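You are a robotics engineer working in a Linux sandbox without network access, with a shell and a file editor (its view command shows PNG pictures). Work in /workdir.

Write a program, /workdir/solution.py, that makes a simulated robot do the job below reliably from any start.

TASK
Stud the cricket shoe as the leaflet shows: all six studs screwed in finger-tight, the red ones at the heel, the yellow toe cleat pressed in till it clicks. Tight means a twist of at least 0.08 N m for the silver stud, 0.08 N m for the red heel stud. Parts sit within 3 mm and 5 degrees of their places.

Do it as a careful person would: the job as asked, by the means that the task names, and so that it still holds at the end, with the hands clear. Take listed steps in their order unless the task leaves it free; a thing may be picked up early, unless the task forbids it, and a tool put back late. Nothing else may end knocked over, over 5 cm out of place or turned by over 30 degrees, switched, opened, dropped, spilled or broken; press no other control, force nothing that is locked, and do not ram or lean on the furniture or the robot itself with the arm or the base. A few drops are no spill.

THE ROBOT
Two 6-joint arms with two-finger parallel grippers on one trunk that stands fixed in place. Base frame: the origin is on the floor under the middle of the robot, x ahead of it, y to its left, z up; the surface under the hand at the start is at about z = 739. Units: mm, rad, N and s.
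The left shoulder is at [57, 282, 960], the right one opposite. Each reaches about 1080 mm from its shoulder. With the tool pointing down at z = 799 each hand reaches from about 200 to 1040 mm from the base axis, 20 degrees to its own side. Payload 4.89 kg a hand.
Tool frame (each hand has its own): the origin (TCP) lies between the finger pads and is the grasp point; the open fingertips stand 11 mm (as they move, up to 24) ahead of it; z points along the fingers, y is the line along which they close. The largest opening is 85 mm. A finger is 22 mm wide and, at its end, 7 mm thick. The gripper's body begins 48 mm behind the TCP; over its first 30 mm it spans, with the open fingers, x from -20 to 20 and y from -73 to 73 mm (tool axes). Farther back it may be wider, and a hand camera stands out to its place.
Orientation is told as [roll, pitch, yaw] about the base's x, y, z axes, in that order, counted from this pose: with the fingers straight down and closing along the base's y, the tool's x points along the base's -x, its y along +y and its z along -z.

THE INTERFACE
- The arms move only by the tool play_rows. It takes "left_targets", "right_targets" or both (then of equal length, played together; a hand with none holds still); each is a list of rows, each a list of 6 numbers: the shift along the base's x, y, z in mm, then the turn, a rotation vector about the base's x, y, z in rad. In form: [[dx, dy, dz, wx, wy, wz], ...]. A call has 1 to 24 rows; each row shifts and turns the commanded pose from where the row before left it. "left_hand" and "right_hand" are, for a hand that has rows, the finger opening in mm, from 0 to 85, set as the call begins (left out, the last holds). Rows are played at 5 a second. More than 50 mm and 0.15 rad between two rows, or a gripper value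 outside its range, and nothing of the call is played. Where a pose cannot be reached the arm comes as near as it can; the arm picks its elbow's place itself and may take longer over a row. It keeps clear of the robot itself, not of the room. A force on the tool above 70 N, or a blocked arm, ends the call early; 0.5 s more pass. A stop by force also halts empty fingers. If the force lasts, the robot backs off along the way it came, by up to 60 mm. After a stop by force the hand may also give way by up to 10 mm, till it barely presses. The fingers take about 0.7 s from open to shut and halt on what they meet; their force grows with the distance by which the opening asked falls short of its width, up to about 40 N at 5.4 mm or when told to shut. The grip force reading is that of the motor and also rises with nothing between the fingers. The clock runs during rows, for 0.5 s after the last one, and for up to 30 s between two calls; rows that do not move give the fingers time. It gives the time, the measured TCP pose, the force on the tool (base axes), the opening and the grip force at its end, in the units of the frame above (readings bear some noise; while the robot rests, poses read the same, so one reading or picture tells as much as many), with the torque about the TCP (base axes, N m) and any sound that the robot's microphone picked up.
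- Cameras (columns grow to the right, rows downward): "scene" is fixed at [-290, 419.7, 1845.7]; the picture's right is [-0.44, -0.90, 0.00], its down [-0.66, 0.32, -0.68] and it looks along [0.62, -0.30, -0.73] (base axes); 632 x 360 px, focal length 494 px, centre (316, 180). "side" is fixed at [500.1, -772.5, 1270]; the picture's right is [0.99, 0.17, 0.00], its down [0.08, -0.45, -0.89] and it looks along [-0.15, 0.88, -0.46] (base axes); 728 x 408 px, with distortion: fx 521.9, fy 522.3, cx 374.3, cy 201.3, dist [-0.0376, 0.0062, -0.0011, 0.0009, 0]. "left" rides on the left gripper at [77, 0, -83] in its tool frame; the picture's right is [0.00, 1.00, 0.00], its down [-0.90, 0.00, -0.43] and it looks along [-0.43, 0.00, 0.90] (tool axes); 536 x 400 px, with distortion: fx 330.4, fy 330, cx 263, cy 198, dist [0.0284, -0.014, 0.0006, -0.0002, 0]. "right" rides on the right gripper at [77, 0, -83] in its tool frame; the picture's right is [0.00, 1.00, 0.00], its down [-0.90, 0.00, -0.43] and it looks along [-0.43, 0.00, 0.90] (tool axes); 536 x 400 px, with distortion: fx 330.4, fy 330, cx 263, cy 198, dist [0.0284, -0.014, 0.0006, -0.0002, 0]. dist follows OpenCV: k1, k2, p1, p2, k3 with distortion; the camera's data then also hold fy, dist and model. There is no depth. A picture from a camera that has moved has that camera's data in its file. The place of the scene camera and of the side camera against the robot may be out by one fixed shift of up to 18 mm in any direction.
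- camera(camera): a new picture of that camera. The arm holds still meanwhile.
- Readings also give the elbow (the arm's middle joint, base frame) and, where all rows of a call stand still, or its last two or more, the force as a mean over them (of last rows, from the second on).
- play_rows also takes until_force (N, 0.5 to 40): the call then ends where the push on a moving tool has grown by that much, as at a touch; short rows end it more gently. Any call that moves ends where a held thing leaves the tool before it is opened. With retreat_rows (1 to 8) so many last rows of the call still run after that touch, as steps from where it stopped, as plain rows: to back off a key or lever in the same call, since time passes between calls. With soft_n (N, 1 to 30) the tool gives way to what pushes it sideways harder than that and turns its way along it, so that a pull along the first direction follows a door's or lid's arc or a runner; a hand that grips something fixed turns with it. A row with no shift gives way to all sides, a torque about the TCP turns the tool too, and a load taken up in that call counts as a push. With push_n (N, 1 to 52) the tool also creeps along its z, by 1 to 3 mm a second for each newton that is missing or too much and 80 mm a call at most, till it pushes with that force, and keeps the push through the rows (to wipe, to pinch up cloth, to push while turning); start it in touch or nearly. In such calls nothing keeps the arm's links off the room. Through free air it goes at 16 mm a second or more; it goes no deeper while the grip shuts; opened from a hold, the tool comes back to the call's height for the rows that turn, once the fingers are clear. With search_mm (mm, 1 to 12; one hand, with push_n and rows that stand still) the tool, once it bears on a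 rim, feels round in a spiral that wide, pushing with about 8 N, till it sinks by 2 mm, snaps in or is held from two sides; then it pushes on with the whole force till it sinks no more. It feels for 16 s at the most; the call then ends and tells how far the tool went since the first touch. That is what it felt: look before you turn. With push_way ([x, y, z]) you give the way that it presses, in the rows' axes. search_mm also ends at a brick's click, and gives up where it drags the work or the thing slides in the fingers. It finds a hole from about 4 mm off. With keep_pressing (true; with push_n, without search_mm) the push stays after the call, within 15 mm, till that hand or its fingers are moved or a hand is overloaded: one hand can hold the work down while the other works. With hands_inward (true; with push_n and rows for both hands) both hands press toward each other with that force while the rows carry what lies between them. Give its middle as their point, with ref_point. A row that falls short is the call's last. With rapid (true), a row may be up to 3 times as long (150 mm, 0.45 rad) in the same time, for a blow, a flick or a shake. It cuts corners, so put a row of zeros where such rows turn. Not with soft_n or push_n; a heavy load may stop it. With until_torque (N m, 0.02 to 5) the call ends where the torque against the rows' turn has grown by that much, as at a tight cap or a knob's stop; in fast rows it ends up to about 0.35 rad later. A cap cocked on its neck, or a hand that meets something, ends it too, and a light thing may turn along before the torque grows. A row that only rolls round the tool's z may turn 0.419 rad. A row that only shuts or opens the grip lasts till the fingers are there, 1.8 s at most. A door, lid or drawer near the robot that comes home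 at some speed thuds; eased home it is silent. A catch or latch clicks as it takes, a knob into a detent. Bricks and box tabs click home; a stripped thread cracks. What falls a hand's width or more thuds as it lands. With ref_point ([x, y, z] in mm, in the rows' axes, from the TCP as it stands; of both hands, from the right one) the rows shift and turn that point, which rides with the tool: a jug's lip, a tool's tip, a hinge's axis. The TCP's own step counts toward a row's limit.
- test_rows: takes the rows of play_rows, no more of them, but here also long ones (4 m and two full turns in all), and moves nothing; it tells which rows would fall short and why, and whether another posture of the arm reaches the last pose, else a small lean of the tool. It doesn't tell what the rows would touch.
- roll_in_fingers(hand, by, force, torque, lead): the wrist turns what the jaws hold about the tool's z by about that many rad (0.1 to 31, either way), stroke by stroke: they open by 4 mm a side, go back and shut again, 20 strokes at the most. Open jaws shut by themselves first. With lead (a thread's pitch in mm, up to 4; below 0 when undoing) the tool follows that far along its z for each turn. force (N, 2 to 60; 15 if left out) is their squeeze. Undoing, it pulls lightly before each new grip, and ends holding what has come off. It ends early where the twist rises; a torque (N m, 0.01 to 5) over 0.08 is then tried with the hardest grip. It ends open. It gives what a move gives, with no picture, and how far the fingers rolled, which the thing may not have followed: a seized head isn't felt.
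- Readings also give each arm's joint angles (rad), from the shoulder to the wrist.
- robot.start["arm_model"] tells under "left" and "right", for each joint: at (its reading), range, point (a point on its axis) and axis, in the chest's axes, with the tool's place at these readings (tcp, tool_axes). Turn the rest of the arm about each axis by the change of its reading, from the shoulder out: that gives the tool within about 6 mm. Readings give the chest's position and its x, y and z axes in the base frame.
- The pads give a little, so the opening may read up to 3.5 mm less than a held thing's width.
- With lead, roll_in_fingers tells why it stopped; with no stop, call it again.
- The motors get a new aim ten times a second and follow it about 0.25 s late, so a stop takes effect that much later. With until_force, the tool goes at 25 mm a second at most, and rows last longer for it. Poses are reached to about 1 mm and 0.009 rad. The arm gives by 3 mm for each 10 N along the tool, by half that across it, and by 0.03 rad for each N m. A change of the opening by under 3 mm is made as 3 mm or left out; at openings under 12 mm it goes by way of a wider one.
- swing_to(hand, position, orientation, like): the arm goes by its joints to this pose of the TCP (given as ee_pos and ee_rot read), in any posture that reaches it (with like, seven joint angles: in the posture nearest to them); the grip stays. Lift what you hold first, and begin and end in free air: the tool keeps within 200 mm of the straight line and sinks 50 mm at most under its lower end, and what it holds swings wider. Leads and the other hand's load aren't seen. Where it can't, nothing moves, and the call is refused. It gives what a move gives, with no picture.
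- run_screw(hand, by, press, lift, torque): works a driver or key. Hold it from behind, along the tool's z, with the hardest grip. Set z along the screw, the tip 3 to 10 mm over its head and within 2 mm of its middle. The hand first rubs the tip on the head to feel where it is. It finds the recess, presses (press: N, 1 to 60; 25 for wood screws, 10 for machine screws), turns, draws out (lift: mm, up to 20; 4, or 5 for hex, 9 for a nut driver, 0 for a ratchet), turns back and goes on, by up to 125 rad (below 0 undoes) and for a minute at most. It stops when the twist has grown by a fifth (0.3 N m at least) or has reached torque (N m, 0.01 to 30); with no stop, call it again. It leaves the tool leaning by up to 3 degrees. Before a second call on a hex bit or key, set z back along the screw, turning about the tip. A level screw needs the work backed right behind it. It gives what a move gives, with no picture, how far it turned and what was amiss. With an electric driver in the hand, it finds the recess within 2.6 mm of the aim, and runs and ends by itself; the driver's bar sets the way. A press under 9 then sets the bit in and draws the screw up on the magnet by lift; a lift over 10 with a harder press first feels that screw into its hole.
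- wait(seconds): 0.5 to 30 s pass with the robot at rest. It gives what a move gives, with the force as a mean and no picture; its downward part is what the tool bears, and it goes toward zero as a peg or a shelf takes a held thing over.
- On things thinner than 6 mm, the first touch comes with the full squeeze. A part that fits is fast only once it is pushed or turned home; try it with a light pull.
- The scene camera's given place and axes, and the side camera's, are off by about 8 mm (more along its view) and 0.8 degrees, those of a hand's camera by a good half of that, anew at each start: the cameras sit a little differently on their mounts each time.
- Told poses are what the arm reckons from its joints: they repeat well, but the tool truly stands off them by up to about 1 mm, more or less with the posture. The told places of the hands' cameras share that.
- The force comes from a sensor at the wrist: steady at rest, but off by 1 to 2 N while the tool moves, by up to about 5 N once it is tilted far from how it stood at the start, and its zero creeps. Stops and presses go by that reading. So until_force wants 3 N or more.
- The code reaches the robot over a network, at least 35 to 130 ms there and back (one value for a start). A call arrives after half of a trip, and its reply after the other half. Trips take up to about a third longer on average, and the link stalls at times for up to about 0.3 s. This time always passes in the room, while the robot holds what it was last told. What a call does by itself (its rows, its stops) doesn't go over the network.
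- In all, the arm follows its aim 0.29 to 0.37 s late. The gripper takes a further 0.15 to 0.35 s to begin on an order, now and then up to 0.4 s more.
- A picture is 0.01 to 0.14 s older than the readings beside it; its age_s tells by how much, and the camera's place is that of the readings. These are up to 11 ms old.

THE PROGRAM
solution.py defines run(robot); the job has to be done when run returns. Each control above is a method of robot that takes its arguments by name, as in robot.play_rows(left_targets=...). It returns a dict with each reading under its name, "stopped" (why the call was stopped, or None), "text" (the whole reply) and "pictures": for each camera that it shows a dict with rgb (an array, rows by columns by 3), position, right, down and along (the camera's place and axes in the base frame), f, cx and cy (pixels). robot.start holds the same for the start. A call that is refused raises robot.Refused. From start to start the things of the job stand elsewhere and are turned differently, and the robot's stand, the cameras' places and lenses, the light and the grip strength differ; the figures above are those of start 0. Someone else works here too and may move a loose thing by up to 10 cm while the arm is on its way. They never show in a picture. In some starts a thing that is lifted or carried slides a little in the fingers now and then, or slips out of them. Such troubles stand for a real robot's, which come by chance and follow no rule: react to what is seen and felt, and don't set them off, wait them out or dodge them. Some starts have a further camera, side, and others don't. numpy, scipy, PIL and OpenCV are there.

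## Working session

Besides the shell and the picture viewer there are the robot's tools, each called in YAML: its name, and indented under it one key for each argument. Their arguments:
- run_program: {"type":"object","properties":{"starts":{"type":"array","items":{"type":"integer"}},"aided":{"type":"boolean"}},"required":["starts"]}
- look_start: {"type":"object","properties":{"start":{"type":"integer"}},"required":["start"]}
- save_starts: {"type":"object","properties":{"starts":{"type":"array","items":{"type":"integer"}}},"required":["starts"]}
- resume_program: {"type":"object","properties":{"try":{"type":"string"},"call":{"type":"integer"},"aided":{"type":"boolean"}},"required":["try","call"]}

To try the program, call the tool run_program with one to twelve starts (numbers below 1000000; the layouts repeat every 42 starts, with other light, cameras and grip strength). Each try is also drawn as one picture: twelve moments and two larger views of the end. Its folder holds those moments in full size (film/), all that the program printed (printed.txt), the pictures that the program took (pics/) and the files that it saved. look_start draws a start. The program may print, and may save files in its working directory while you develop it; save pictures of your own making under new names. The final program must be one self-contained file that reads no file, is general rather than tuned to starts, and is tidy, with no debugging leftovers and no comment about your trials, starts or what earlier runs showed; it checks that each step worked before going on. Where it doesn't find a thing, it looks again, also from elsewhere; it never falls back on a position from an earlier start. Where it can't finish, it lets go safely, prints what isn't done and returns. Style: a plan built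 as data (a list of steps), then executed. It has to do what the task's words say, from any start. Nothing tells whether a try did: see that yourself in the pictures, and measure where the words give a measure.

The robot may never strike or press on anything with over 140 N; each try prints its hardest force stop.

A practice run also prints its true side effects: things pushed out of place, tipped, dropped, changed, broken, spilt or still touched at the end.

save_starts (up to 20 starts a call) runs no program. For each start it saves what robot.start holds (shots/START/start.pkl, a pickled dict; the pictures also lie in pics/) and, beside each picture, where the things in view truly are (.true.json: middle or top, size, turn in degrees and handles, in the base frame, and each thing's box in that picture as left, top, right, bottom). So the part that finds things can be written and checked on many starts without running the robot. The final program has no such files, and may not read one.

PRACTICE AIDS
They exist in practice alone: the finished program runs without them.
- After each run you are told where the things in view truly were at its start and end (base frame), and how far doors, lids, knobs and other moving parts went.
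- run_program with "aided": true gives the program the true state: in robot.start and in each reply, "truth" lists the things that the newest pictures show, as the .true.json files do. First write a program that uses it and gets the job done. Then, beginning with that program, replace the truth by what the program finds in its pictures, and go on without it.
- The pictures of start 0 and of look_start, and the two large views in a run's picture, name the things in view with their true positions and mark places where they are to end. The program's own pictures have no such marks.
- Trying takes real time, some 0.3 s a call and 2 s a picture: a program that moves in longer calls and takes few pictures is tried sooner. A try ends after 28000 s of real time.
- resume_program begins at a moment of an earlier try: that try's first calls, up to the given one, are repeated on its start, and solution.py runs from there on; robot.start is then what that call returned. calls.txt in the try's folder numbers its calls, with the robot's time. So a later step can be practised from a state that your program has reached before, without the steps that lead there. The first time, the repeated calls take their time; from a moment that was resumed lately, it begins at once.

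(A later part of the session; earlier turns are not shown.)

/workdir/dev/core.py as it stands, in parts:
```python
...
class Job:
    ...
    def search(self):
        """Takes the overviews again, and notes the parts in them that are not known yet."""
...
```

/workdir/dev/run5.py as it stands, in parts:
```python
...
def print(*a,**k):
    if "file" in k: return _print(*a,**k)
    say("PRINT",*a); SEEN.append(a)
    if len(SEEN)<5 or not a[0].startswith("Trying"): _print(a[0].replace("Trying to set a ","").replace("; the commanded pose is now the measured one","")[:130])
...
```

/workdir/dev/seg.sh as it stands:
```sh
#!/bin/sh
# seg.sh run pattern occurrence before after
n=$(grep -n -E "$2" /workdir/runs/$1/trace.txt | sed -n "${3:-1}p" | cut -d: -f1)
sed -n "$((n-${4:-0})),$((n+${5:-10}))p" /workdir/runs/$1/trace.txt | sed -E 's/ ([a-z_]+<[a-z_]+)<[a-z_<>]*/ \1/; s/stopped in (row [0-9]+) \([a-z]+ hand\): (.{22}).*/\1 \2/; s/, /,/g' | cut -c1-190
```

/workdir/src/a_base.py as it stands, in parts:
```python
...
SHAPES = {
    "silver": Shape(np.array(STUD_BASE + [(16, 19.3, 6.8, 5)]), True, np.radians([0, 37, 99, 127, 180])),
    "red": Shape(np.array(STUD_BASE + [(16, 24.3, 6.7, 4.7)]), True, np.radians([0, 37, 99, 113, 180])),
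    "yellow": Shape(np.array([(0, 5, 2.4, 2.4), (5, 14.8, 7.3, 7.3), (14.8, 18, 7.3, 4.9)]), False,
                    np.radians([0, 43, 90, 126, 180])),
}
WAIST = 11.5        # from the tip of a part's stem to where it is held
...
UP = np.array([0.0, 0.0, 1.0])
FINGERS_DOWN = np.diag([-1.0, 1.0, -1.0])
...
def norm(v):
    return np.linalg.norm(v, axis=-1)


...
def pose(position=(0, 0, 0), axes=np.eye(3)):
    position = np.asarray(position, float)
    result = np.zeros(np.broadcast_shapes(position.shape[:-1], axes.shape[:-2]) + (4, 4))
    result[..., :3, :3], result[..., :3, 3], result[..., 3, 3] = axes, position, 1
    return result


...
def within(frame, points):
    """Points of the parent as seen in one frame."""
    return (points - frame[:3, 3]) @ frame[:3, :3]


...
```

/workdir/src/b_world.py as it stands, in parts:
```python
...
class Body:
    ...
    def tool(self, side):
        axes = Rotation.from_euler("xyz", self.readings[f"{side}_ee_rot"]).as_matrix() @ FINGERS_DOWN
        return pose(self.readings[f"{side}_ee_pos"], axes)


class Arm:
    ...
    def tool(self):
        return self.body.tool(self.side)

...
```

```bash
cd /workdir && sed -n 85,110p src/b_world.py; cat dev/hooks.py; sh dev/seg.sh 024_start20 "gone from" 1 45 8
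```

```text
                room = np.minimum(room, norm(points - part.centre) - 13)
        return room

    def in_sight(self, eyes, target):
        """Whether the lines from the eyes to a target are free."""
        if self.shoe is None:
            return np.ones(len(eyes), bool)
        points = target + unit(eyes - target)[:, None] * np.arange(12, 260, 6.0)[:, None]
        local = within(self.shoe, points)
        room = self.shoe_field(local) - 12
        if self.clutter is not None:
            room = np.minimum(room, self.clutter(local) - 1)
        for frame, size in self.boxes():
            room = np.minimum(room, box_distance(frame, size, points) - 4)
        return np.all((room > 0) | (norm(points - target) > norm(eyes - target)[:, None]), axis=1)


# ---------------------------------------------------------------- moving an arm

ROW_SHIFT, ROW_TURN = 42.0, 0.14
LIFT, BACK_OFF = 8.0, 35.0      # a hand leaves a place upward, then backward
BRUSH = 0.5                     # how far fingertips may be aimed into the table; the arm yields
OTHER = {"left": "right", "right": "left"}


def rest_pose(side):


# ---- development only
import pickle, time, sys
LOG = {"views": [], "notes": []}
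def say(*a):
    with np.printoptions(precision=2, suppress=True, linewidth=200):
        with open("trace.txt", "a") as f: print(*a, file=f)
_call = Body.call
def _logged(self, control, **k):
    r = _call(self, control, **k)
    self.n = getattr(self, "n", 0) + 1
    if "truth" in r: self.truth = r["truth"]
    if control == "camera":
        LOG["views"].append(dict(n=self.n, side=k["camera"], picture=r["pictures"][k["camera"]], truth=r.get("truth"),
                                 readings={a: b for a, b in self.readings.items() if a not in ("pictures", "truth", "text")}))
        say(self.n, "camera", k["camera"], "view", len(LOG["views"]) - 1)
    elif "left_ee_pos" in r:
        h = k.get("hand") or ("left" if "left_targets" in k else "right")
        extra = [l for l in r["text"].split("\n") if not l.startswith(("left_", "right_", "chest", "t:", "right joints", "left joints"))]
        f, names = sys._getframe(1), []
        while f and len(names) < 4: names.append(f.f_code.co_name); f = f.f_back
        say(self.n, r["t"], h[0], "<".join(names[1:]), len(k.get(h + "_targets", [])), r[h + "_ee_pos"], r[h + "_ee_rot"], "F", r[h + "_force"], "Tz", r[h + "_torque"][2], "w", r[h + "_gripper_width"], r[h + "_gripper_force"], *[e[:160] for e in extra])
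    return r
Body.call = _logged
def dump(job):
    LOG["cal"] = {s: (a.mount_error, a.shoe) for s, a in job.arms.items()}
    LOG["truth0"] = job.body.robot.start.get("truth")
    pickle.dump(LOG, open("log.pkl", "wb"))
def _wrap(name, show):
    f = globals()[name]
    def g(*a, **k):
        r = f(*a, **k); say("   >", name, *show(r, *a)); return r
    globals()[name] = g
_wrap("track", lambda r, v, p, reach: (p.kind, "shift(tool)", r[0] @ v.tool[:3, :3], "match %.2f" % r[1], "at", within(v.tool, p.centre)))
_wrap("fit_part", lambda r, v, kind, guess, z: (kind, place_of(r[0]), "tilt %.0f" % np.degrees(Part(kind, r[0]).tilt), "match %.2f" % r[1], "off guess", place_of(r[0]) - guess))
def truth_near(job, place):
    T = [t for t in getattr(job.body, "truth", []) if t["size"][0] < 20]
    if T:
        t = min(T, key=lambda t: norm(np.array(t["centre"]) - place)); say("   TRUE", t["name"][:6], t["centre"], "yaw", t["yaw"], "tilt", t["tilt"], t["foot_top_z"])
100 206.1 r is_tight<finish 0 [851.5,-80.8,936.2] [0.002,0.002,1.764] F [0.4,-2.4,2.3] Tz 0.22 w 15.0 38.8
101 207.1 r is_tight<finish 0 [851.5,-80.8,936.2] [0.002,0.002,1.764] F [0.5,-2.1,2.0] Tz 0.25 w 15.0 39.1
102 208.4 r grip<is_tight 1 [851.3,-80.2,935.7] [0.002,0.002,1.756] F [0.5,0.3,0.2] Tz 0.0 w 24.8 0.0
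103 209.4 r is_tight<finish 0 [851.3,-80.2,935.7] [0.002,0.002,1.756] F [0.7,0.4,0.3] Tz -0.01 w 24.8 0.1
104 210.4 r is_tight<finish 0 [851.3,-80.2,935.7] [0.002,0.002,1.756] F [0.7,0.3,0.2] Tz 0.0 w 24.8 0.1
105 211.5 r is_tight<finish 0 [851.3,-80.2,935.7] [0.002,0.002,1.756] F [0.6,0.4,0.1] Tz -0.01 w 24.8 0.2
TWIST 0.27 after 37.77
106 212.3 r grip<release 1 [851.3,-80.2,935.7] [0.002,0.002,1.756] F [0.4,0.3,0.1] Tz -0.01 w 24.8 0.1
107 214.2 r withdraw<release 6 [850.6,-80.1,978.2] [0.002,0.002,1.756] F [0.3,0.4,-0.1] Tz -0.02 w 24.8 0.2
108 camera right view 20
   > track silver shift(tool) [-0.09  0.1  -0.05] match 0.43 at [-0.06 -0.84 64.37]
===== far front 214.2
109 218.2 r travel<look_from 13 [622.9,198.1,810.5] [0.002,0.263,1.569] F [0.4,0.2,0.3] Tz -0.02 w 24.8 0.1
110 camera right view 21
111 220.4 r travel<look_from 7 [590.3,215.9,782.5] [0.002,0.785,2.1] F [0.0,1.1,1.5] Tz -0.06 w 24.8 0.1
112 camera right view 22
113 222.7 r travel<look_from 8 [610.0,194.6,810.7] [0.38,0.106,2.703] F [0.3,0.2,-0.1] Tz -0.01 w 24.8 0.0
114 camera right view 23
   > fit_part silver [625.26 153.21 747.55] tilt 0 match 0.65 off guess [1.93 2.89 1.72]
   TRUE silver [625.0,153.0,745.0] yaw -140.0 tilt 0 [736.0,755.0]
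PICK right lean 0 put lean 0 to tilt 0 cost -6.6 open 27 [-214.99 -206.22   11.72]
115 226.9 r grip<take 1 [609.9,194.6,810.8] [0.374,0.105,2.702] F [-0.2,0.5,0.0] Tz 0.02 w 27.6 0.1
116 232.4 r travel<take 24 [623.8,156.2,812.8] [-0.026,-0.012,-0.625] F [0.4,0.7,-0.3] Tz 0.01 w 27.6 0.0
117 233.6 r travel<take 3 [625.1,152.8,812.9] [-0.004,0.0,-0.897] F [0.4,0.4,-0.1] Tz -0.01 w 27.6 0.0
118 camera right view 24
   > track silver shift(tool) [-0.14 -0.   -0.07] match 0.33 at [ 0.22  0.64 65.35]
119 236.0 r glide<come_down 4 [625.4,152.7,777.6] [-0.004,0.0,-0.897] F [0.4,0.1,0.4] Tz 0.0 w 27.6 0.1
120 238.8 r glide<come_down 11 [625.4,152.5,770.2] [-0.004,0.0,-0.897] F [0.3,0.6,0.2] Tz 0.0 w 27.6 0.0
121 240.3 r grip<take 1 [625.4,152.5,770.3] [-0.004,0.0,-0.906] F [0.4,0.5,0.2] Tz 0.0 w 14.7 39.0
122 242.1 r withdraw<take 6 [625.3,152.7,812.7] [-0.004,0.0,-0.906] F [0.9,0.8,-0.7] Tz -0.01 w 14.7 38.3
123 248.1 r travel<offer 24 [644.3,56.6,824.8] [0.002,-0.003,2.138] F [0.6,1.2,-0.3] Tz 0.0 w 14.7 38.3
124 252.3 r travel<offer 18 [830.3,-123.5,963.5] [0.005,-0.001,2.834] F [0.3,0.5,0.0] Tz 0.02 w 14.7 39.3
125 camera right view 25
   > track silver shift(tool) [ 0.93 -0.48  0.68] match 0.33 at [ 0.5   0.   22.58]
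   TRUE silver [830.0,-123.0,936.0] yaw 72.0 tilt 0 [926.0,946.0]
126 254.0 r glide<come_down 3 [843.1,-128.4,950.7] [0.003,-0.001,2.833] F [0.3,0.0,-0.1] Tz -0.01 w 14.7 38.6
127 256.8 r glide<come_down 20 [843.6,-127.9,945.0] [0.003,-0.001,2.833] F [0.2,0.9,1.1] Tz -0.01 w 14.3 38.7 row 11 the force on the tool 
128 257.9 r glide<offer 2 [843.5,-127.8,945.7] [0.005,0.0,2.833] F [0.9,1.0,4.1] Tz -0.01 w 14.0 38.7
OFFER socket shift [-0.28 -0.29  0.09] tip [0.89 0.06 3.02] pulled [0.9 0.2 1.4]
   TRUE silver [844.0,-128.0,918.0] yaw 73.0 tilt 7 [907.0,928.0]
129 262.1 r turn<begin 18 [845.4,-127.3,950.0] [-0.007,-0.003,0.742] F [-0.9,0.1,11.3] Tz -0.01 w 0.0 29.3
130 263.1 r holds<begin 2 [845.4,-127.3,950.0] [-0.007,-0.003,0.742] F [-0.3,0.1,10.9] Tz -0.02 w 0.0 28.4
131 265.2 r holds<begin 7 [845.5,-127.3,950.1] [-0.005,-0.002,0.742] F [0.0,0.5,4.1] Tz -0.02 w 0.0 28.6
132 266.6 r glide<holds 4 [845.5,-127.3,950.0] [-0.007,-0.004,0.742] F [-0.9,0.0,10.8] Tz -0.03 w 0.0 29.1
133 267.5 r grip<shut 1 [845.5,-127.3,950.0] [-0.007,-0.004,0.742] F [-0.8,0.1,10.9] Tz -0.03 w 0.0 28.9
PRINT Trying to tighten the far front stud: the stud is gone from its socket.
134 268.3 r grip<shut 1 [845.5,-127.3,950.0] [-0.007,-0.004,0.742] F [-0.9,0.2,10.8] Tz -0.02 w 0.0 29.4
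PRINT Trying to tighten the far front stud: the stud is gone from its socket.
135 269.2 r grip<shut 1 [845.5,-127.3,950.0] [-0.007,-0.004,0.742] F [-1.0,0.1,10.9] Tz -0.02 w 0.0 28.9
PRINT Trying to tighten the far front stud: the stud is gone from its socket.
136 270.9 r grip<release 1 [846.0,-127.6,949.6] [-0.006,-0.002,0.742] F [0.2,0.6,-0.1] Tz -0.02 w 26.9 0.0
137 272.7 r withdraw<release 6 [845.7,-127.4,986.3] [-0.006,-0.002,0.742] F [0.6,0.3,-0.7] Tz 0.0 w 26.9 0.0
138 276.7 r travel<park 16 [390.4,-499.5,1199.8] [-0.004,-0.002,0.005] F [0.2,1.2,0.1] Tz -0.02 w 26.9 0.0
PRINT Not done: tighten the far front stud; inspect the far front stud; set a silver stud in the near ball socket; tighten the near ball stud; inspect the near ball stud; set a silver stud i
```

```bash
cd /workdir && sh dev/seg.sh 024_start18 "gone from" 1 45 8
```

```text
259 535.6 l glide<come_down 11 [578.7,186.5,765.2] [0.002,0.934,-1.783] F [0.0,1.8,3.0] Tz 0.01 w 28.5 0.6
260 537.4 l grip<take 1 [578.6,186.0,765.5] [0.0,0.937,-1.785] F [-0.6,1.0,4.3] Tz -0.06 w 16.7 40.8
261 539.3 l withdraw<take 6 [572.7,158.9,793.3] [0.002,0.935,-1.784] F [0.1,1.4,0.0] Tz -0.1 w 16.7 40.9
262 544.2 l travel<put_down 21 [536.6,192.0,798.9] [0.002,-0.796,0.258] F [0.2,0.2,0.3] Tz -0.03 w 16.7 40.9
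263 camera left view 54
   > track silver shift(tool) [1.13 0.1  0.87] match 0.30 at [-2.98 -0.   21.95]
   TRUE silver [554.0,197.0,783.0] yaw 75.0 tilt 1 [773.0,793.0]
264 546.6 l glide<come_down 4 [561.0,199.2,776.1] [0.004,-0.796,0.257] F [0.1,0.8,0.7] Tz -0.1 w 16.7 41.2
265 550.3 l glide<come_down 18 [560.7,199.5,767.3] [0.004,-0.796,0.257] F [0.6,0.7,1.3] Tz -0.08 w 16.7 41.3 row 16 the force on the tool 
266 551.7 l grip<release 1 [560.7,199.5,767.3] [0.004,-0.796,0.257] F [0.1,0.5,0.7] Tz -0.07 w 26.2 0.1
267 553.6 l withdraw<release 6 [537.4,192.8,799.5] [0.002,-0.796,0.257] F [0.0,0.3,0.5] Tz -0.07 w 26.2 0.0
268 558.0 l travel<look_from 16 [580.4,164.3,816.4] [-0.042,0.276,-1.585] F [-0.2,0.1,-0.2] Tz -0.06 w 26.2 0.0
269 camera left view 55
270 560.0 l travel<look_from 6 [572.2,165.9,817.6] [0.38,0.105,-0.96] F [0.1,0.2,0.1] Tz -0.05 w 26.2 0.1
271 camera left view 56
272 562.2 l travel<look_from 7 [556.4,196.2,825.1] [0.304,-0.201,-1.546] F [0.6,0.0,0.4] Tz -0.05 w 26.2 0.1
273 camera left view 57
   > fit_part silver [577.98 203.71 754.48] tilt 3 match 0.55 off guess [-0.31  0.07  2.53]
   TRUE silver [578.0,204.0,752.0] yaw 75.0 tilt 0 [742.0,762.0]
PICK left lean 0 put lean 0 to tilt 0 cost -6.6 open 27 [-240.03 -120.32   12.53]
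274 565.8 l grip<take 1 [556.4,196.3,825.0] [0.304,-0.201,-1.545] F [0.5,-0.1,0.3] Tz -0.04 w 26.2 0.1
275 570.6 l travel<take 20 [578.1,204.0,820.2] [-0.002,0.002,0.796] F [0.3,-0.1,0.0] Tz -0.03 w 26.2 0.1
276 camera left view 58
   > track silver shift(tool) [-0.14  0.24 -0.07] match 0.43 at [ 0.16  0.01 65.72]
277 573.1 l glide<come_down 4 [577.6,203.9,785.0] [-0.002,0.002,0.796] F [0.9,-0.4,0.1] Tz -0.04 w 26.2 0.1
278 576.2 l glide<come_down 12 [577.3,203.9,776.7] [-0.002,0.002,0.796] F [0.6,-0.1,0.1] Tz -0.04 w 26.2 0.1
279 577.8 l grip<take 1 [577.4,203.9,776.8] [-0.002,0.002,0.796] F [0.7,0.0,0.2] Tz -0.04 w 14.8 40.6
280 579.7 l withdraw<take 6 [577.6,203.8,820.1] [-0.002,0.002,0.796] F [0.5,0.0,-0.7] Tz -0.03 w 14.8 40.6
281 585.1 l travel<offer 17 [631.9,-41.6,970.1] [-0.002,0.002,2.091] F [0.1,0.0,-0.2] Tz -0.03 w 14.8 41.0
282 camera left view 59
   > track silver shift(tool) [1.54 0.01 1.14] match 0.36 at [-0.53 -0.   22.15]
   TRUE silver [632.0,-41.0,943.0] yaw 150.0 tilt 0 [933.0,952.0]
283 586.9 l glide<come_down 3 [637.6,-52.1,957.6] [-0.002,0.002,2.089] F [0.6,0.1,-0.1] Tz -0.03 w 14.8 41.0
284 589.3 l glide<come_down 20 [638.4,-52.7,951.6] [-0.003,0.007,2.089] F [1.7,-1.1,-1.7] Tz -0.03 w 14.8 40.4 row 9 the force on the tool 
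285 590.4 l glide<offer 2 [638.4,-52.5,951.7] [0.002,0.009,2.098] F [4.2,-2.8,-1.0] Tz -0.06 w 14.8 41.1
286 591.5 l glide<offer 2 [638.4,-52.5,951.7] [0.002,0.011,2.098] F [3.9,-2.7,1.0] Tz -0.02 w 14.8 40.5
287 592.9 l glide<offer 2 [638.4,-52.5,951.7] [0.002,0.011,2.098] F [3.7,-2.7,1.1] Tz -0.05 w 14.8 40.6
288 594.0 l glide<offer 2 [638.4,-52.5,951.8] [0.002,0.011,2.099] F [3.6,-2.7,2.9] Tz -0.04 w 14.8 40.7
OFFER socket shift [-0.29  0.47  0.27] tip [ 0.79 -1.16  2.36] pulled [ 0.7 -0.8  3. ]
   TRUE silver [639.0,-53.0,923.0] yaw 149.0 tilt 0 [913.0,933.0]
289 598.3 l turn<begin 18 [639.0,-52.3,956.7] [0.0,0.002,0.002] F [-1.7,3.4,13.1] Tz -0.03 w 0.0 30.7
290 599.5 l holds<begin 2 [639.0,-52.3,956.6] [0.0,0.002,0.002] F [-2.0,3.8,13.7] Tz -0.04 w 0.0 30.9
291 601.6 l holds<begin 7 [639.1,-52.4,956.8] [0.0,0.004,0.0] F [-1.1,2.6,5.8] Tz -0.04 w 0.0 31.1
292 603.1 l glide<holds 4 [639.1,-52.4,956.7] [0.0,0.002,0.002] F [-2.5,3.6,13.4] Tz -0.04 w 0.0 31.2
293 604.0 l grip<shut 1 [639.0,-52.5,956.7] [0.0,0.002,0.002] F [-2.6,3.5,13.4] Tz -0.04 w 0.0 31.5
PRINT Trying to tighten the near ball stud: the stud is gone from its socket.
294 605.0 l grip<shut 1 [639.0,-52.5,956.7] [0.0,0.002,0.0] F [-2.5,3.3,13.3] Tz -0.03 w 0.0 30.6
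PRINT Trying to tighten the near ball stud: the stud is gone from its socket.
295 605.9 l grip<shut 1 [639.0,-52.5,956.7] [0.0,0.002,0.0] F [-2.5,3.5,13.4] Tz -0.04 w 0.0 31.3
PRINT Trying to tighten the near ball stud: the stud is gone from its socket.
296 607.6 l grip<release 1 [639.1,-52.4,956.9] [-0.002,0.004,0.0] F [0.9,-0.4,-0.1] Tz -0.04 w 27.0 0.2
297 609.6 l withdraw<release 6 [639.3,-53.1,992.7] [-0.002,0.004,0.0] F [0.5,0.3,-0.2] Tz -0.03 w 27.0 0.0
298 613.7 l travel<park 17 [389.8,499.7,1200.6] [0.002,0.002,0.0] F [0.5,-0.2,-0.2] Tz -0.02 w 27.0 0.1
PRINT Not done: tighten the near ball stud; inspect the near ball stud; set a silver stud in the near front socket; tighten the near front stud; inspect the near front stud; set a red stud i
```

```bash
cd /workdir && cat dev/t_held.py; cat src/f_plan.py
```

```text
from data import *
import re
out=[]
for f in sorted(glob.glob('/workdir/runs/%s_*/trace.txt'%sys.argv[1])):
    L=open(f).read().split('\n'); V=None
    for i,a in enumerate(L):
        m=re.search(r'track (\w+) shift\(tool\) \[(.*?)\] match (\S+) at \[(.*?)\]',a)
        if m and float(m[4].split()[2])<35:
            s=np.array(m[2].split(),float); t=re.search(r'tilt (\d+)',L[i+1]); pk=[l for l in L[:i] if l.startswith('PICK')][-1]; want=int(re.search(r'to tilt (\d+)',pk)[1])
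            if float(m[3])<0.28 or norm(s)>1.7 or (t and abs(int(t[1])-want)>5):
                V=V or load(f[:-10])[1]; v=V[int(L[i-1].split()[-1])]
                q=v.project(apply(v.tool,[(0,0,22)])[0]); im=cv2.resize(cv2.getRectSubPix(v.rgb,(100,100),tuple(map(float,q))),(200,200),interpolation=cv2.INTER_CUBIC)
                out.append(label(label(im*1.5,'%s m%s s%.1f'%(f.split('start')[1][:-10],m[3],norm(s))),'%s tilt %s/%d w%.1f'%('offer' if 'offer' in L[i-2] else 'put',t and t[1],want,v.opening),(3,192)))
save(tile(out,6))


# ---------------------------------------------------------------- choosing how to move a part

LEANS = np.radians(np.linspace(-63, 63, 37))    # of the hand, about the line along which it closes
ASIDES = np.linspace(-6, 6, 49)                 # of the part, from the middle of the pads
YAWS = np.arange(72) * np.pi / 36
SEATED = 6.0                                    # height of a fitted part's waist over its socket
STROKE_OPENING = 25.0

# tool: the pose that takes the part. carried, rested: the poses of tool and part when the part
# has been put down on the origin.
Grasp = namedtuple("Grasp", "cost tool width lean carried rested")
# At a socket, the hand can turn clockwise from the yaw `start` by `span`.
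Stroke = namedtuple("Stroke", "cost start span")
Pick = namedtuple("Pick", "cost arm grasp opening")
Move = namedtuple("Move", "pick frame")


def waist_height(kind, axes):
    """How high the waist of a part with these axes lies over what it rests on."""
    return -(part_outline(kind) @ axes[2]).min()


def grasps(part, closing, new_axis, leans=LEANS, asides=ASIDES, on_flats=False):
    """Ways to take a part with the fingers closing along a line, and put it down with a new axis."""
    axes = part.frame[:3, :3]
    righting = turn(swing(part.axis, new_axis))
    righting = turn(UP * np.arctan2(*(righting @ closing)[:2])) @ righting
    heights = np.array([waist_height(part.kind, axes), waist_height(part.kind, righting @ axes)])
    rested = pose(UP * heights[1], righting @ axes)
    heights[1] = SEATED + 1 if on_flats else heights[1]
    extent = part_outline(part.kind) @ (closing @ axes)
    middle = part.centre + closing * (extent.max() + extent.min()) / 2
    aside, depth = grid(asides, np.arange(-0.5, 4.6, 0.25)).T
    hand = hand_shape(STROKE_OPENING)
    hand = hand[hand[:, 3] > 0] - (0, 0, TIP, 0)
    for lean in leans:
        put_axes = turn((0, lean, 0)) @ FINGERS_DOWN
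        pick_axes = righting.T @ put_axes
        x, y, z = -np.array([pick_axes[2], put_axes[2]]).T[..., None]
        gap = (heights[:, None] - PAD * abs(x) + aside * x - 20 * abs(y) - depth * z).min(axis=0)
        deepest = np.clip(4.5 * np.cos(lean) - 4.7 * abs(np.sin(lean)) - 1.5, 0, 2) if on_flats else 4.5
        quality = np.minimum(depth, 3.5) - 0.15 * abs(aside) + 0.3 * np.minimum(gap, 3)
        quality[(gap < (0.9 if on_flats else -BRUSH)) | (depth > deepest)] = -np.inf
        best = quality.argmax()
        if np.isfinite(quality[best]) and np.all(-np.hstack([x, y, z]) @ hand[:, :3].T > hand[:, 3] - 1):
            tool = pose(middle - pick_axes @ (aside[best], 0, TIP - depth[best]), pick_axes)
            cost = 8 * np.sum((1 - z) ** 2) - quality[best] + 12 * abs(closing @ part.axis)
            yield Grasp(cost, tool, np.ptp(extent), lean, rested @ np.linalg.inv(part.frame) @ tool, rested)


def lines_across(part):
    """Directions in which the fingers can close across a part's body."""
    around = heading(YAWS[::12 if SHAPES[part.kind].threaded else 4]) @ part.frame[:3, :3].T
    level = unit(np.cross(UP, part.axis))
    return [line for line in around if abs(line[2]) < 0.2] + ([level, -level] if np.sin(part.tilt) > 0.2 else [])


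def standing_grasps(part):
    return [grasp for line in lines_across(part) for grasp in grasps(part, line, UP)]


def shifting_grasps(part, further_lines=()):
    """Grasps from any side that put a part down just as it lay."""
    lines = [*heading(YAWS[::3] + np.arctan2(part.axis[1], part.axis[0])), *further_lines]
    return [grasp for line, aside in product(lines, (0, -6.5, 6.5))
            for grasp in grasps(part, line, part.axis, LEANS[::3], [aside])]


def laying_grasps(part):
    """Grasps that put a part down on its side if its head points downward, else just as it lay."""
    lying = SHAPES[part.kind].resting_tilts[2]
    if part.tilt < lying + 0.1:
        return shifting_grasps(part)
    return [grasp for line in lines_across(part) for sign in (1, -1)
            for grasp in grasps(part, line, turn(sign * lying * line) @ UP, LEANS[::2])]


def longest_stroke(arm, seat, lean, threaded):
    """The longest turn, in whole flats of a stud, that a leaning hand can make around a socket."""
    tools = yawed(seat, YAWS) @ pose(axes=turn((0, lean, 0)) @ FINGERS_DOWN) @ pose(UP * (1 - TIP))
    good = arm.at_ease(tools) & arm.at_ease(shifted(tools, UP * 35))
    good[good] = arm.room(tools[good], STROKE_OPENING, fingertips=False) > 4
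    runs = np.cumprod([np.roll(good, k) for k in range(len(good))], axis=0).sum(axis=0)
    free = (runs.max() - 1) * YAWS[1]
    span = (runs.max() - 1) // 12 * np.pi / 3 if threaded else 0.0
    if free < (1.04 if threaded else 0.5):
        return Stroke(np.inf, 0, 0)
    return Stroke(30 * abs(lean) + (8 / span if threaded else 2 / free), YAWS[runs.argmax()] - (free - span) / 2, span)


def cramp(arm, tools, opening, skip):
    """A cost for lack of room on the way in to each pose; infinite where there is none."""
    room = np.where(arm.at_ease(tools) & arm.at_ease(backed(tools)), 20.0, -1)
    for poses in (tools, backed(tools, 0), backed(tools, BACK_OFF / 2), backed(tools)):
        good = room > 0
        room[good] = np.minimum(room[good], arm.room(poses[good], opening, skip))
    return np.where(room > 0, 30 / (np.abs(room) + 3), np.inf)


def open_ground(world, near, skip=None):
    """Free spots on the table that lie apart; first those with room around them and near a place."""
    spots = apply(world.shoe, grid(range(-300, 301, 15), range(-240, -79, 15), [0]))
    room, inward = world.room(spots + UP * 10, skip), within(world.table_edge, spots)[:, 1]
    cost = norm(spots - near) / 12 - np.minimum(room, 55) - 0.4 * np.minimum(inward, 130)
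    cost[(room < 24) | (inward < 45)] = np.inf
    while np.isfinite(cost.min()):
        spot = spots[cost.argmin()]
        cost[norm(spots - spot) < 35] = np.inf
        yield spot


def placings(pick, spot, skip=None):
    """Frames on a spot at which the picked part can be left, the best first."""
    frames = yawed(spot, YAWS[::3])
    tools = frames @ pick.grasp.carried
    cost = cramp(pick.arm, tools, pick.grasp.width + 12, skip) + 0.5 * pick.arm.effort(tools, pick.grasp.tool)
    return frames[np.argsort(cost)[:np.isfinite(cost).sum()]] @ pick.grasp.rested


def resting_place(world, pick, near):
    for spot in open_ground(world, near):
        for frame in placings(pick, spot):
            return frame
    raise Trouble("there is no room to put the part down")


class Planner:
    """Finds the next move that brings a part closer to being fitted in one socket."""

    def __init__(self, world, arms, socket, kind):
        self.world, self.arms = world, arms
        seat = socket_mouth(world.shoe, socket) + UP * SEATED
        strokes = {(arm, lean): longest_stroke(arm, seat, lean, SHAPES[kind].threaded)
                   for arm in arms for lean in LEANS[abs(LEANS) < 0.85]}
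        least = min(stroke.cost for stroke in strokes.values())
        self.strokes = {key: stroke for key, stroke in strokes.items() if stroke.cost < least + 9}

    def picks(self, part, options):
        """The grasps that each hand has room for, the best first. Failures shake up the order."""
        result = []
        for arm, gap, width in product(self.arms, (5.0, 2.5), {round(grasp.width) for grasp in options}):
            group = [grasp for grasp in options if round(grasp.width) == width]
            costs = cramp(arm, np.array([grasp.tool for grasp in group]), width + 2 * gap, part)
            costs += arm.random.uniform(0, 3 * part.failures, len(group)) - gap
            result += [Pick(grasp.cost + cost, arm, grasp, width + 2 * gap)
                       for grasp, cost in zip(group, costs) if np.isfinite(cost)]
        return sorted(result, key=lambda pick: pick.cost)

    def fitting_pick(self, part, frame):
        """The best pick, if any, from which the part, lying at a frame, goes straight into the socket."""
        there, leans = Part(part.kind, frame), {lean for _, lean in self.strokes}
        if there.tilt > 0.8:
            return None
        options = [grasp for line in lines_across(there) for grasp in grasps(there, line, UP, leans, on_flats=True)]
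        picks = [pick for pick in self.picks(part, options) if (pick.arm, pick.grasp.lean) in self.strokes]
        return min(picks, key=lambda pick: pick.cost + self.strokes[pick.arm, pick.grasp.lean].cost, default=None)

    def restaging(self, part, picks, useful, tries):
        """A Move with one of the picks that leaves the part at a useful frame; or None."""
        picks = [pick for arm in self.arms for pick in [pick for pick in picks if pick.arm is arm][:5:2]]
        for spot, pick in product(open_ground(self.world, part.centre, part), sorted(picks, key=lambda pick: pick.cost)):
            for frame in placings(pick, spot, part)[:tries]:
                if useful(part, frame):
                    return Move(pick, frame)
        return None

    def standing_move(self, part, frame):
        """Stands the part, which lies at a frame, where it can be picked for fitting."""
        return self.restaging(part, self.picks(part, standing_grasps(Part(part.kind, frame))), self.fitting_pick, 2)

    def laying_move(self, part):
        """Lays the part where it can be stood up, even if it rolls a little."""
        def roomy(part, frame):
            return all(self.standing_move(part, pose(place_of(frame), turn(yaw * UP) @ frame[:3, :3]))
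                       for yaw in (0, -0.3, 0.3))
        return self.restaging(part, self.picks(part, laying_grasps(part)), roomy, 24)

    def clearing_move(self, part):
        """Gets the part out of a tight place, however it lies, with no smaller margins than that takes."""
        walls = [sign * frame[:3, k] for frame, _ in self.world.boxes() for k in (0, 1) for sign in (1, -1)]
        options = shifting_grasps(part, walls)
        for self.world.caution in (1.0, 0.5, 0.1):
            picks = self.picks(part, options)
            if picks:
                break
        self.world.caution = 1.0
        return self.restaging(part, picks, lambda _, frame: norm(place_of(frame) - part.centre) > 30, 1)
```

```bash
cd /workdir && cat src/e_pose.py; cat dev/data.py; cat dev/ed.py
```

```text
# ---------------------------------------------------------------- how a part lies

FLATS = heading(np.arange(3) * np.pi / 3)
LEAST_MATCH, LEAST_TRACK = 0.24, 0.19   # scores of fit_part and of track below which no part is there


def depth_in_part(shape, points):
    """How deep points of a part's frame lie inside it; below zero outside."""
    height, depth = points[..., 2] + WAIST, -np.inf
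    for k, (low, high, low_radius, high_radius) in enumerate(shape.pieces):
        if shape.threaded and k == 2:
            side = low_radius * np.cos(np.pi / 6) - np.abs(points @ FLATS.T).max(axis=-1)
        else:
            side = np.interp(height, (low, high), (low_radius, high_radius)) - np.hypot(points[..., 0], points[..., 1])
        depth = np.maximum(depth, np.minimum(side, np.minimum(height - low, high - height) + 0.1))
    return depth


def part_edges(shape, sights):
    """Short pieces of the edges seen from directions in the part's frame: middles and spans."""
    ends = []
    beside = np.arctan2(sights[:, 1], sights[:, 0])[:, None] + (np.pi / 2, -np.pi / 2)
    around = np.linspace(0, 2 * np.pi, 25) + np.zeros((len(sights), 1))
    rims = set()
    for k, (low, high, low_radius, high_radius) in enumerate(shape.pieces):
        six_sided = shape.threaded and k == 2
        rims |= {(low, low_radius, six_sided), (high, high_radius, six_sided)}
        t = np.linspace(0, 1, 2 + int((high - low) / 2))[:, None]
        lines = (heading(around[:, 2::4] if six_sided else beside)[:, :, None] * (low_radius + t * (high_radius - low_radius))
                 + UP * (low + t * (high - low)))
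        ends.append([part.reshape(len(sights), -1, 3) for part in (lines[:, :, :-1], lines[:, :, 1:])])
    for height, radius, six_sided in sorted(rims):
        scale = np.cos(np.pi / 6) / np.cos(wrap(around, np.pi / 3)) if six_sided else np.ones_like(around)
        rim = (heading(around) * radius * scale[..., None] + UP * height)[:, ::1 if radius > 4 else 3]
        ends.append([rim[:, :-1], rim[:, 1:]])
    first, last = np.concatenate(ends, axis=2) - UP * WAIST
    middles = (first + last) / 2
    hidden = np.any([depth_in_part(shape, middles + sights[:, None] * far) > 0.15
                     for far in (0.7, 1.6, 3, 4.5, 6.5, 9, 12)], axis=0)
    return middles, (last - first) * ~hidden[..., None]


@lru_cache
def part_outline(kind):
    """Points on all edges of a part, in its frame."""
    return part_edges(SHAPES[kind], UP[None])[0][0]


def edge_directions(view, blur):
    """Per pixel, the direction across an edge as a doubled angle, with a length from 0 to 1."""
    planes = cv2.GaussianBlur(np.log(view.rgb + 25), (0, 0), 0.6)
    light = planes.mean(axis=2, keepdims=True)
    planes = np.dstack([light, 1.5 * cv2.GaussianBlur(planes - light, (0, 0), 0.8)])
    dx, dy = (cv2.Scharr(planes, cv2.CV_32F, *order) / 32 for order in ((1, 0), (0, 1)))
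    power = (dx * dx + dy * dy).sum(axis=2)
    scale = 0.5 * power + 0.5 * cv2.dilate(power, np.ones((3, 3))) + 8 * np.median(power) + 1e-4
    field = np.dstack([(dx * dx - dy * dy).sum(axis=2), 2 * (dx * dy).sum(axis=2)]) / scale[..., None]
    return cv2.GaussianBlur(field, (0, 0), blur)


def outline_in(view, shape, frames):
    """For each frame, the part's edges in a picture: pixels, and doubled directions weighted by length."""
    sights = unit(np.einsum("ni,nij->nj", place_of(view.frame) - place_of(frames), frames[:, :3, :3]))
    middles, spans = part_edges(shape, sights)
    first, last = (view.project(apply(frames, middles + side * spans)) for side in (-0.5, 0.5))
    span = (last - first) @ (1, 1j) * norm(place_of(view.frame) - place_of(frames[0])) / view.lens[0, 0]
    doubled = -span * span / (np.abs(span) + 1e-9)
    return np.float32(first + last) / 2, np.dstack([doubled.real, doubled.imag])


def agreement(views, fields, shape, frames):
    """How well the edges of a part at each of the frames agree with those in the views."""
    total = length = 0
    for view, field in zip(views, fields):
        pixels, weights = outline_in(view, shape, frames)
        total += dot(cv2.remap(field, pixels, None, cv2.INTER_LINEAR), weights).sum(axis=1)
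        length += norm(weights).sum(axis=1)
    return total / np.sqrt(length * 150 * len(views))


def polish(views, fields, shape, frame, spread, rounds=7):
    """The best frame near a first guess, by a random search that narrows; and its score."""
    random, spread = np.random.default_rng(0), np.array(spread, float)
    for _ in range(rounds):
        steps = random.normal(size=(20, 6)) * spread
        steps = np.vstack([steps, -steps])
        scores = agreement(views, fields, shape, pose(place_of(frame) + steps[:, :3], turn(steps[:, 3:]) @ frame[:3, :3]))
        step = np.average(steps[np.argsort(scores)[-8:]], axis=0, weights=np.arange(1, 9))
        frame = pose(place_of(frame) + step[:3], turn(step[3:]) @ frame[:3, :3])
        spread *= 0.8
    return frame, agreement(views, fields, shape, frame[None])[0]


def colour_overlap(views, part):
    """How well a coloured part's silhouettes and the patches of its colour cover each other."""
    shape, both, either = SHAPES[part.kind], 0, 1
    circle = heading(np.arange(18) * np.pi / 9)
    for view in views:
        sight = unit(part.centre - place_of(view.frame))
        screen = pose(part.centre, turn(swing(UP, -sight)))
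        points = square(17, 0.25)
        outside = np.ones(points.shape[:2], np.uint8)
        for low, high, low_radius, high_radius in shape.pieces[int(shape.threaded):]:
            rims = np.vstack([circle * low_radius + UP * low, circle * high_radius + UP * high]) - UP * WAIST
            blot(outside, (within(screen, apply(part.frame, rims))[:, 1::-1] + 17) * 4)
        shown = view.sample(view.shows[part.kind], apply(screen, points))
        both, either = both + np.minimum(shown, 1 - outside).sum(), either + np.maximum(shown, 1 - outside).sum()
    return both / either


def meeting_point(views, pixels, guess):
    """Where the rays through one pixel of each view come closest, for many sets of pixels."""
    matrix, vector = 1e-3 * np.eye(3), 1e-3 * guess
    for view, spots in zip(views, pixels):
        rays = view.rays(spots)
        across = np.eye(3) - rays[:, :, None] * rays[:, None]
        matrix, vector = matrix + across, vector + across @ place_of(view.frame)
    return np.linalg.solve(matrix, vector[..., None])[..., 0]


def fit_part(views, kind, guess, table_z):
    """The frame of a part that lies within a few mm of a guess, and how well it matches."""
    shape = SHAPES[kind]
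    angles = [(yaw, tilt, spin) for tilt in np.r_[shape.resting_tilts, np.radians([18, 60, 78, 152])]
              for yaw in np.arange(0, 2 * np.pi if np.sin(tilt) > 0.1 else np.pi / 3, np.pi / 15)
              for spin in ((0, np.pi / 6) if shape.threaded and 0 < tilt < 1.2 else (0,))]
    frames = pose(guess, Rotation.from_euler("ZYZ", angles).as_matrix())
    shifts, spots = np.float32(grid(range(-12, 13), range(-12, 13))), []
    coarse, fine = ([edge_directions(view, blur) for view in views] for blur in (0.9, 0.4))
    for view, field in zip(views, coarse):
        best = [np.argmax(cv2.remap(field, pixels[shown] + shifts[:, None], None, cv2.INTER_NEAREST)
                          .reshape(len(shifts), -1) @ weights[shown].ravel())
                for pixels, weights in zip(*outline_in(view, shape, frames)) for shown in [norm(weights) > 0]]
        spots.append(view.project(guess) + shifts[best])
    frames[:, :3, 3] = meeting_point(views, spots, guess)
    scores, results = agreement(views, coarse, shape, frames), []
    for _ in range(8):
        frame = frames[scores.argmax()]
        scores[frames[:, :3, 2] @ frame[:3, 2] > 0.96] = -1
        frame, score = polish(views, fine, shape, frame, (0.25, 0.25, 0.5, 0.06, 0.06, 0.06))
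        unrest = np.abs(shape.resting_tilts - Part(kind, frame).tilt).min()
        gap = abs(apply(frame, part_outline(kind))[:, 2].min() - table_z)
        score *= 1 if kind == "silver" else colour_overlap(views, Part(kind, frame)) ** 3
        results.append((score * (1 - 0.07 * ramp(unrest, 0.06, 0.2) - 0.15 * ramp(gap, 1.2, 3)), frame))
    return polish(views, fine, shape, max(results, key=lambda result: result[0])[1], (0.12, 0.12, 0.3, 0.03, 0.03, 0.03))


def at_rest(part):
    """The part's frame with its tilt set to the resting tilt that lies within the error of sight."""
    tilts = SHAPES[part.kind].resting_tilts
    change = tilts[np.abs(tilts - part.tilt).argmin()] - part.tilt
    if abs(change) > 0.14:
        return part.frame
    return pose(part.centre, turn(unit(np.cross(UP, part.axis)) * change) @ part.frame[:3, :3])


def track(view, part, reach):
    """How far a view shows a part from its frame, across the line of sight; and how well it matches."""
    eye = place_of(view.frame)
    distance = norm(part.centre - eye)
    pixels, weights = (rows[0] for rows in outline_in(view, SHAPES[part.kind], part.frame[None]))
    shifts = np.float32(square(reach, reach / 50)[..., :2].reshape(-1, 2) * view.lens[0, 0] / distance)
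    edges = cv2.remap(edge_directions(view, 0.5), pixels + shifts[:, None], None, cv2.INTER_LINEAR)
    match = edges.reshape(len(shifts), -1) @ weights.ravel() / norm(weights).sum()
    return eye + view.rays(view.project(part.centre) + shifts[match.argmax()])[0] * distance - part.centre, match.max()
import sys,pickle,time,json,glob; sys.path.insert(0,'/workdir/dev')
from core import *
np.set_printoptions(precision=2,suppress=True,linewidth=200)
NV=15
def load(d):
    L=pickle.load(open(d+'/log.pkl','rb'))
    V=[]
    for v in L['views']:
        w=View(v['picture'],None,v['readings'].get(v['side']+'_gripper_width'))
        w.frame=w.told@L['cal'][v['side']][0]; w.side=v['side']; w.truth=v['truth']; w.n=v['n']; w.readings=v['readings']
        r=v['readings']; s=v['side']
        w.tool=pose(r[s+'_ee_pos'],Rotation.from_euler('xyz',r[s+'_ee_rot']).as_matrix()@FINGERS_DOWN)
        V.append(w)
    return L,V
def save(im,name='a'):
    cv2.imwrite(f'/tmp/v/{name}.png',np.clip(im,0,255)[...,::-1].astype(np.uint8))
def tile(ims,c):
    ims=[np.asarray(i,np.float32) for i in ims]
    h=max(i.shape[0] for i in ims); w=max(i.shape[1] for i in ims)
    out=np.zeros((h*((len(ims)+c-1)//c),w*c,3),np.float32)
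    for k,i in enumerate(ims): out[k//c*h:k//c*h+i.shape[0],k%c*w:k%c*w+i.shape[1]]=i if i.ndim==3 else i[...,None]
    return out
def label(im,t,at=(3,12),col=(255,255,0)):
    u=np.ascontiguousarray(np.clip(im,0,255).astype(np.uint8)); cv2.putText(u,str(t),at,0,0.42,col,1); return u
def surveyed(d,clutter=True):
    L,V=load(d); w=World(); w.shoe=L['cal']['right'][1]
    for side in('left','right'):
        vs=[v for v in V[:NV] if v.side==side]; t=table_chroma(vs,w.shoe)
        for v in V:
            if v.side==side: interpret(v,t,w.shoe); v.table=t
    w.blocks=find_blocks(V[:NV],w.shoe)
    if clutter: w.clutter,w.table_edge=map_clutter(V[:NV],w)
    return L,V,w
def overlay(v,kind,f,text='',size=160,half=20):
    c=place_of(f); q=v.project(c); r=int(2*half*330/norm(place_of(v.frame)-c)); k=size/r
    im=cv2.resize(cv2.getRectSubPix(v.rgb,(r,r),tuple(map(float,q))),(size,size),interpolation=cv2.INTER_CUBIC)
    im=label(im*min(2.2,230/im.max()),text)
    px,w=outline_in(v,SHAPES[kind],f[None])
    for p in px[0][norm(w[0])>0]:
        x,y=np.rint((p-q)*k+size/2-.5).astype(int)
        if 0<=x<size and 0<=y<size: im[y,x]=(0,255,255)
    return im
def sub(path, old, new):
    path='/workdir/src/'+path if '/' not in path else path
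    s=open(path).read(); assert s.count(old)==1,(path,s.count(old),old[:70]); open(path,'w').write(s.replace(old,new))
def between(path, a, b, new):
    path='/workdir/src/'+path if '/' not in path else path
    s=open(path).read(); assert s.count(a)==1,(path,s.count(a),a); i=s.index(a); j=s.index(b,i) if b else len(s); open(path,'w').write(s[:i]+new+s[j:])
```

```bash
cd /workdir && cat > dev/t_slide.py <<'EOF'
from data import *
import re
rows=[]
for run in sys.argv[1:]:
  for f in sorted(glob.glob('/workdir/runs/%s_*/trace.txt'%run)):
    L=open(f).read().split('\n')
    for i,a in enumerate(L):
        m=re.search(r'track (\w+) shift\(tool\) \[(.*?)\] match (\S+) at \[(.*?)\]',a)
        if not(m and float(m[4].split()[2])<35): continue
        s=np.array(m[2].split(),float); at=np.array(m[4].split(),float)
        p=re.search(r'\[(.*?)\] \[(.*?)\]',L[i-2]); tool=pose(np.array(p[1].split(','),float),Rotation.from_euler('xyz',np.array(p[2].split(','),float)).as_matrix()@FINGERS_DOWN)
        t=re.search(r'TRUE \w+ *\w* \[(.*?)\] yaw (\S+) tilt (\d+)',L[i+1])
        if not t: continue
        c=np.array(t[1].split(','),float); tilt=int(t[3])
        if tilt>10: continue
        w=c+UP*(WAIST-SHAPES[m[1]].pieces[-1,1]/2)
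        d=within(tool,w)-at
        off=[l for l in L[i:i+12] if l.startswith('OFFER')] if 'offer' in L[i-2] else []
        tip=np.array(re.search(r'tip \[(.*?)\]',off[0])[1].split(),float) if off else np.full(3,np.nan)
        rows.append((f.split('/')[3],m[1],s,d,-tool[2,:3],tip,at))
print(len(rows))
for r in rows:
    if norm(r[2])>1.0 or norm(r[3])>2 or abs(r[5][2])>1.5: print(r[0][:3],r[0][9:],r[1][0],'seen',r[2],'true',r[3].round(1),'g',r[4].round(1),'tip',r[5].round(1),'at',r[6][::2].round(1))
T=np.array([r[5] for r in rows if r[1]!='yellow']); print(np.nanpercentile(T,[2,10,50,90,98],axis=0))
EOF
cd dev && python t_slide.py 021 022 024
```

```text
194
022 1 s seen [0.94 0.4  0.67] true [-0.3  0.1  2.6] g [0.4 0.  0.9] tip [nan nan nan] at [-0.2 20.5]
022 1 s seen [0.95 0.2  0.67] true [0.6 0.  1.6] g [0.2 0.  1. ] tip [-0.   0.1  0.7] at [ 0.4 22.8]
022 1 s seen [0.94 0.01 0.68] true [-0.3 -0.1  2.9] g [ 0. -0.  1.] tip [-0.   0.4  1.8] at [ 0.2 22.2]
022 1 r seen [ 0.86 -0.19  0.62] true [ 1.2 -0.1  0.9] g [-0.8 -0.   0.6] tip [nan nan nan] at [ 1.7 21.5]
022 1 r seen [-0.56  0.89 -0.39] true [-0.5 -0.4 -0.2] g [-0. -0.  1.] tip [-0.2 -0.2  0.3] at [-0.2 22.6]
022 1 y seen [-0.4   0.49 -0.28] true [-0.7  0.5 -0.1] g [0. 0. 1.] tip [ 0.5 -0.  -4.3] at [ 0.1 22.4]
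022 10 s seen [ 1.68 -0.29  1.16] true [0.9 0.1 1.9] g [0.2 0.  1. ] tip [ 0.3 -0.2 -0.3] at [-0.2 23. ]
022 10 y seen [-0.31 -0.2  -0.22] true [ 0.5  0.3 -0.2] g [-0. -0.  1.] tip [ 0.2 -0.  -4.2] at [ 0.1 22.1]
022 11 y seen [-0.55  0.39 -0.39] true [-0.2 -0.4 -0.2] g [-0. -0.  1.] tip [-0.2 -0.2 -3.9] at [ 0.2 22.6]
022 3 s seen [0.83 0.19 0.64] true [-0.4  0.2  0.5] g [-0.8 -0.   0.6] tip [nan nan nan] at [ 1.3 21.7]
022 3 r seen [ 0.83 -0.2   0.64] true [-0.2 -0.1  0.2] g [-0.8  0.   0.6] tip [nan nan nan] at [ 1.5 21.8]
022 3 r seen [0.83 0.39 0.64] true [ 0.  -0.2  1.3] g [-0.8  0.   0.6] tip [nan nan nan] at [ 1.6 21.2]
022 3 r seen [ 1.35 -0.4   1.05] true [ 0.  -0.1  1.3] g [0. 0. 1.] tip [ 0.7 -0.5  0.2] at [ 0.  22.4]
022 3 y seen [0.9  0.09 0.7 ] true [ 0.5 -0.1  0.8] g [-0.9 -0.   0.5] tip [nan nan nan] at [ 1.6 21.1]
022 3 y seen [-0.08 -0.3  -0.06] true [ 0.3 -0.7 -1.1] g [ 0. -0.  1.] tip [ 0.5 -0.  -5.1] at [-0.2 22.6]
022 4 s seen [0.87 0.21 0.61] true [ 0.1 -0.1  0.9] g [-0. -0.  1.] tip [ 0.1 -0.2 -0.4] at [ 0.1 22. ]
022 4 s seen [ 1.02 -0.1   0.73] true [0.6 0.3 0.7] g [-0. -0.  1.] tip [nan nan nan] at [ 0.3 22.4]
022 4 r seen [ 1.18 -0.01  0.84] true [1.2 0.2 0.4] g [-0.9  0.   0.5] tip [nan nan nan] at [ 1.2 21.7]
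022 5 r seen [-0.49 -1.08 -0.34] true [ 0.3 -0.3 -1.4] g [ 0.2 -0.   1. ] tip [ 0.6 -0.1 -1.4] at [-0.2 23.2]
022 5 r seen [ 0.97 -0.11  0.66] true [0.9 0.  0.4] g [-0.9 -0.   0.5] tip [nan nan nan] at [ 0.8 21.3]
022 5 y seen [ 0.24 -0.59  0.16] true [ 0.3  0.1 -0.4] g [ 0. -0.  1.] tip [ 0.   0.4 -4.6] at [ 0.4 22.7]
022 6 s seen [ 1.6  -0.38  1.11] true [-0.3 -0.1  3. ] g [-0.  0.  1.] tip [ 0.8 -0.5  1.8] at [ 0.1 21.7]
022 7 s seen [0.68 0.59 0.52] true [0.3 0.5 0.9] g [0.6 0.  0.8] tip [nan nan nan] at [ 1.6 20.9]
022 7 y seen [-0.38 -0.2  -0.28] true [-0.5 -0.1  0. ] g [-0. -0.  1.] tip [-0.  -0.1 -3.6] at [-0.3 22.4]
024 12 y seen [-0.15  0.39 -0.12] true [-0.1 -0.2 -0. ] g [ 0.1 -0.   1. ] tip [-0.1  0.6 -3.2] at [ 0.2 22.2]
024 13 s seen [ 0.49 -0.    0.32] true [-0.2  0.9  2.6] g [-0. -0.  1.] tip [ 0.1 -0.2  1.4] at [ 0.2 22.2]
024 13 y seen [-0.17  0.4  -0.1 ] true [ 0.4 -0.2  0.4] g [-0.  0.  1.] tip [ 0.1  0.  -4.5] at [-0.  22.5]
024 15 s seen [0.7  0.21 0.5 ] true [-1.   0.3  2.6] g [ 0.7 -0.   0.7] tip [nan nan nan] at [ 1.8 20.5]
024 15 y seen [-0.31  0.29 -0.23] true [0.8 0.6 0. ] g [-0. -0.  1.] tip [ 0.2  0.1 -4.2] at [-0.3 21.9]
024 16 y seen [-0.24 -0.   -0.17] true [ 0.   0.1 -0.5] g [-0. -0.  1.] tip [ 0.1 -0.2 -4.3] at [ 0.  22.5]
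024 17 s seen [ 1.25 -0.6   0.9 ] true [-0.3 -0.6  2.2] g [0.2 0.  1. ] tip [ 0.2 -0.4  0.9] at [-0.1 22.3]
024 17 s seen [ 1.48 -0.7   1.07] true [-0.1 -0.6  3.2] g [-0.  0.  1.] tip [0.6 0.2 1.8] at [ 0.  22.2]
024 17 r seen [-1.17 -0.98 -0.85] true [-0.3 -0.8 -1.9] g [ 0.2 -0.   1. ] tip [ 0.6 -0.9 -1.3] at [ 0.1 22.8]
024 17 y seen [ 0.93 -0.69  0.67] true [ 0.  -0.   1.2] g [0.1 0.  1. ] tip [-0.1 -0.4 -4.3] at [-0.9 22.7]
024 18 s seen [ 1.24 -0.48  0.91] true [-0.  -0.4  2.3] g [0. 0. 1.] tip [0.8 0.  0.7] at [-0.1 22.4]
024 18 s seen [1.13 0.1  0.87] true [0.4 0.3 0.8] g [ 0.7 -0.   0.7] tip [nan nan nan] at [-3. 22.]
024 18 s seen [1.54 0.01 1.14] true [ 0.  -0.3  3.1] g [-0.  0.  1.] tip [ 0.8 -1.2  2.4] at [-0.5 22.2]
024 19 s seen [ 0.86 -0.    0.63] true [-0.3  0.2  0.8] g [-0.9 -0.   0.5] tip [nan nan nan] at [ 1.5 21.7]
024 19 r seen [ 0.15 -0.1   0.11] true [ 1.7 -0.1 -2.3] g [ 0. -0.  1.] tip [-0.2  0.2 -1.5] at [-0.1 22.8]
024 19 r seen [-0.31 -0.1  -0.23] true [ 0.7 -0.2 -2.1] g [-0. -0.  1.] tip [-0.1  0.3 -1.4] at [-0.5 22.8]
024 19 y seen [0.08 0.49 0.05] true [-0.5 -0.3 -0. ] g [ 0. -0.  1.] tip [-0.2  0.9 -3.1] at [-0.3 22.1]
024 20 s seen [ 0.93 -0.48  0.68] true [-0.9 -0.5  3.1] g [ 0. -0.  1.] tip [0.9 0.1 3. ] at [ 0.5 22.6]
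024 6 s seen [0.87 0.01 0.61] true [0.4 0.1 1.1] g [0.5 0.  0.9] tip [nan nan nan] at [-0.1 20.7]
024 6 r seen [-1.15  0.3  -0.86] true [-1.6 -0.3 -0.9] g [-0.  0.  1.] tip [ 0.4 -0.2 -0.1] at [ 0.2 22.5]
024 6 y seen [0.24 0.3  0.16] true [-0.3 -0.1  0. ] g [ 0.2 -0.   1. ] tip [ 0.2  0.2 -3.8] at [ 0.1 22.8]
[[-0.41 -0.82 -1.44]
 [-0.21 -0.46 -1.06]
 [ 0.09 -0.15 -0.28]
 [ 0.55  0.24  0.59]
 [ 0.78  0.48  1.79]]
```

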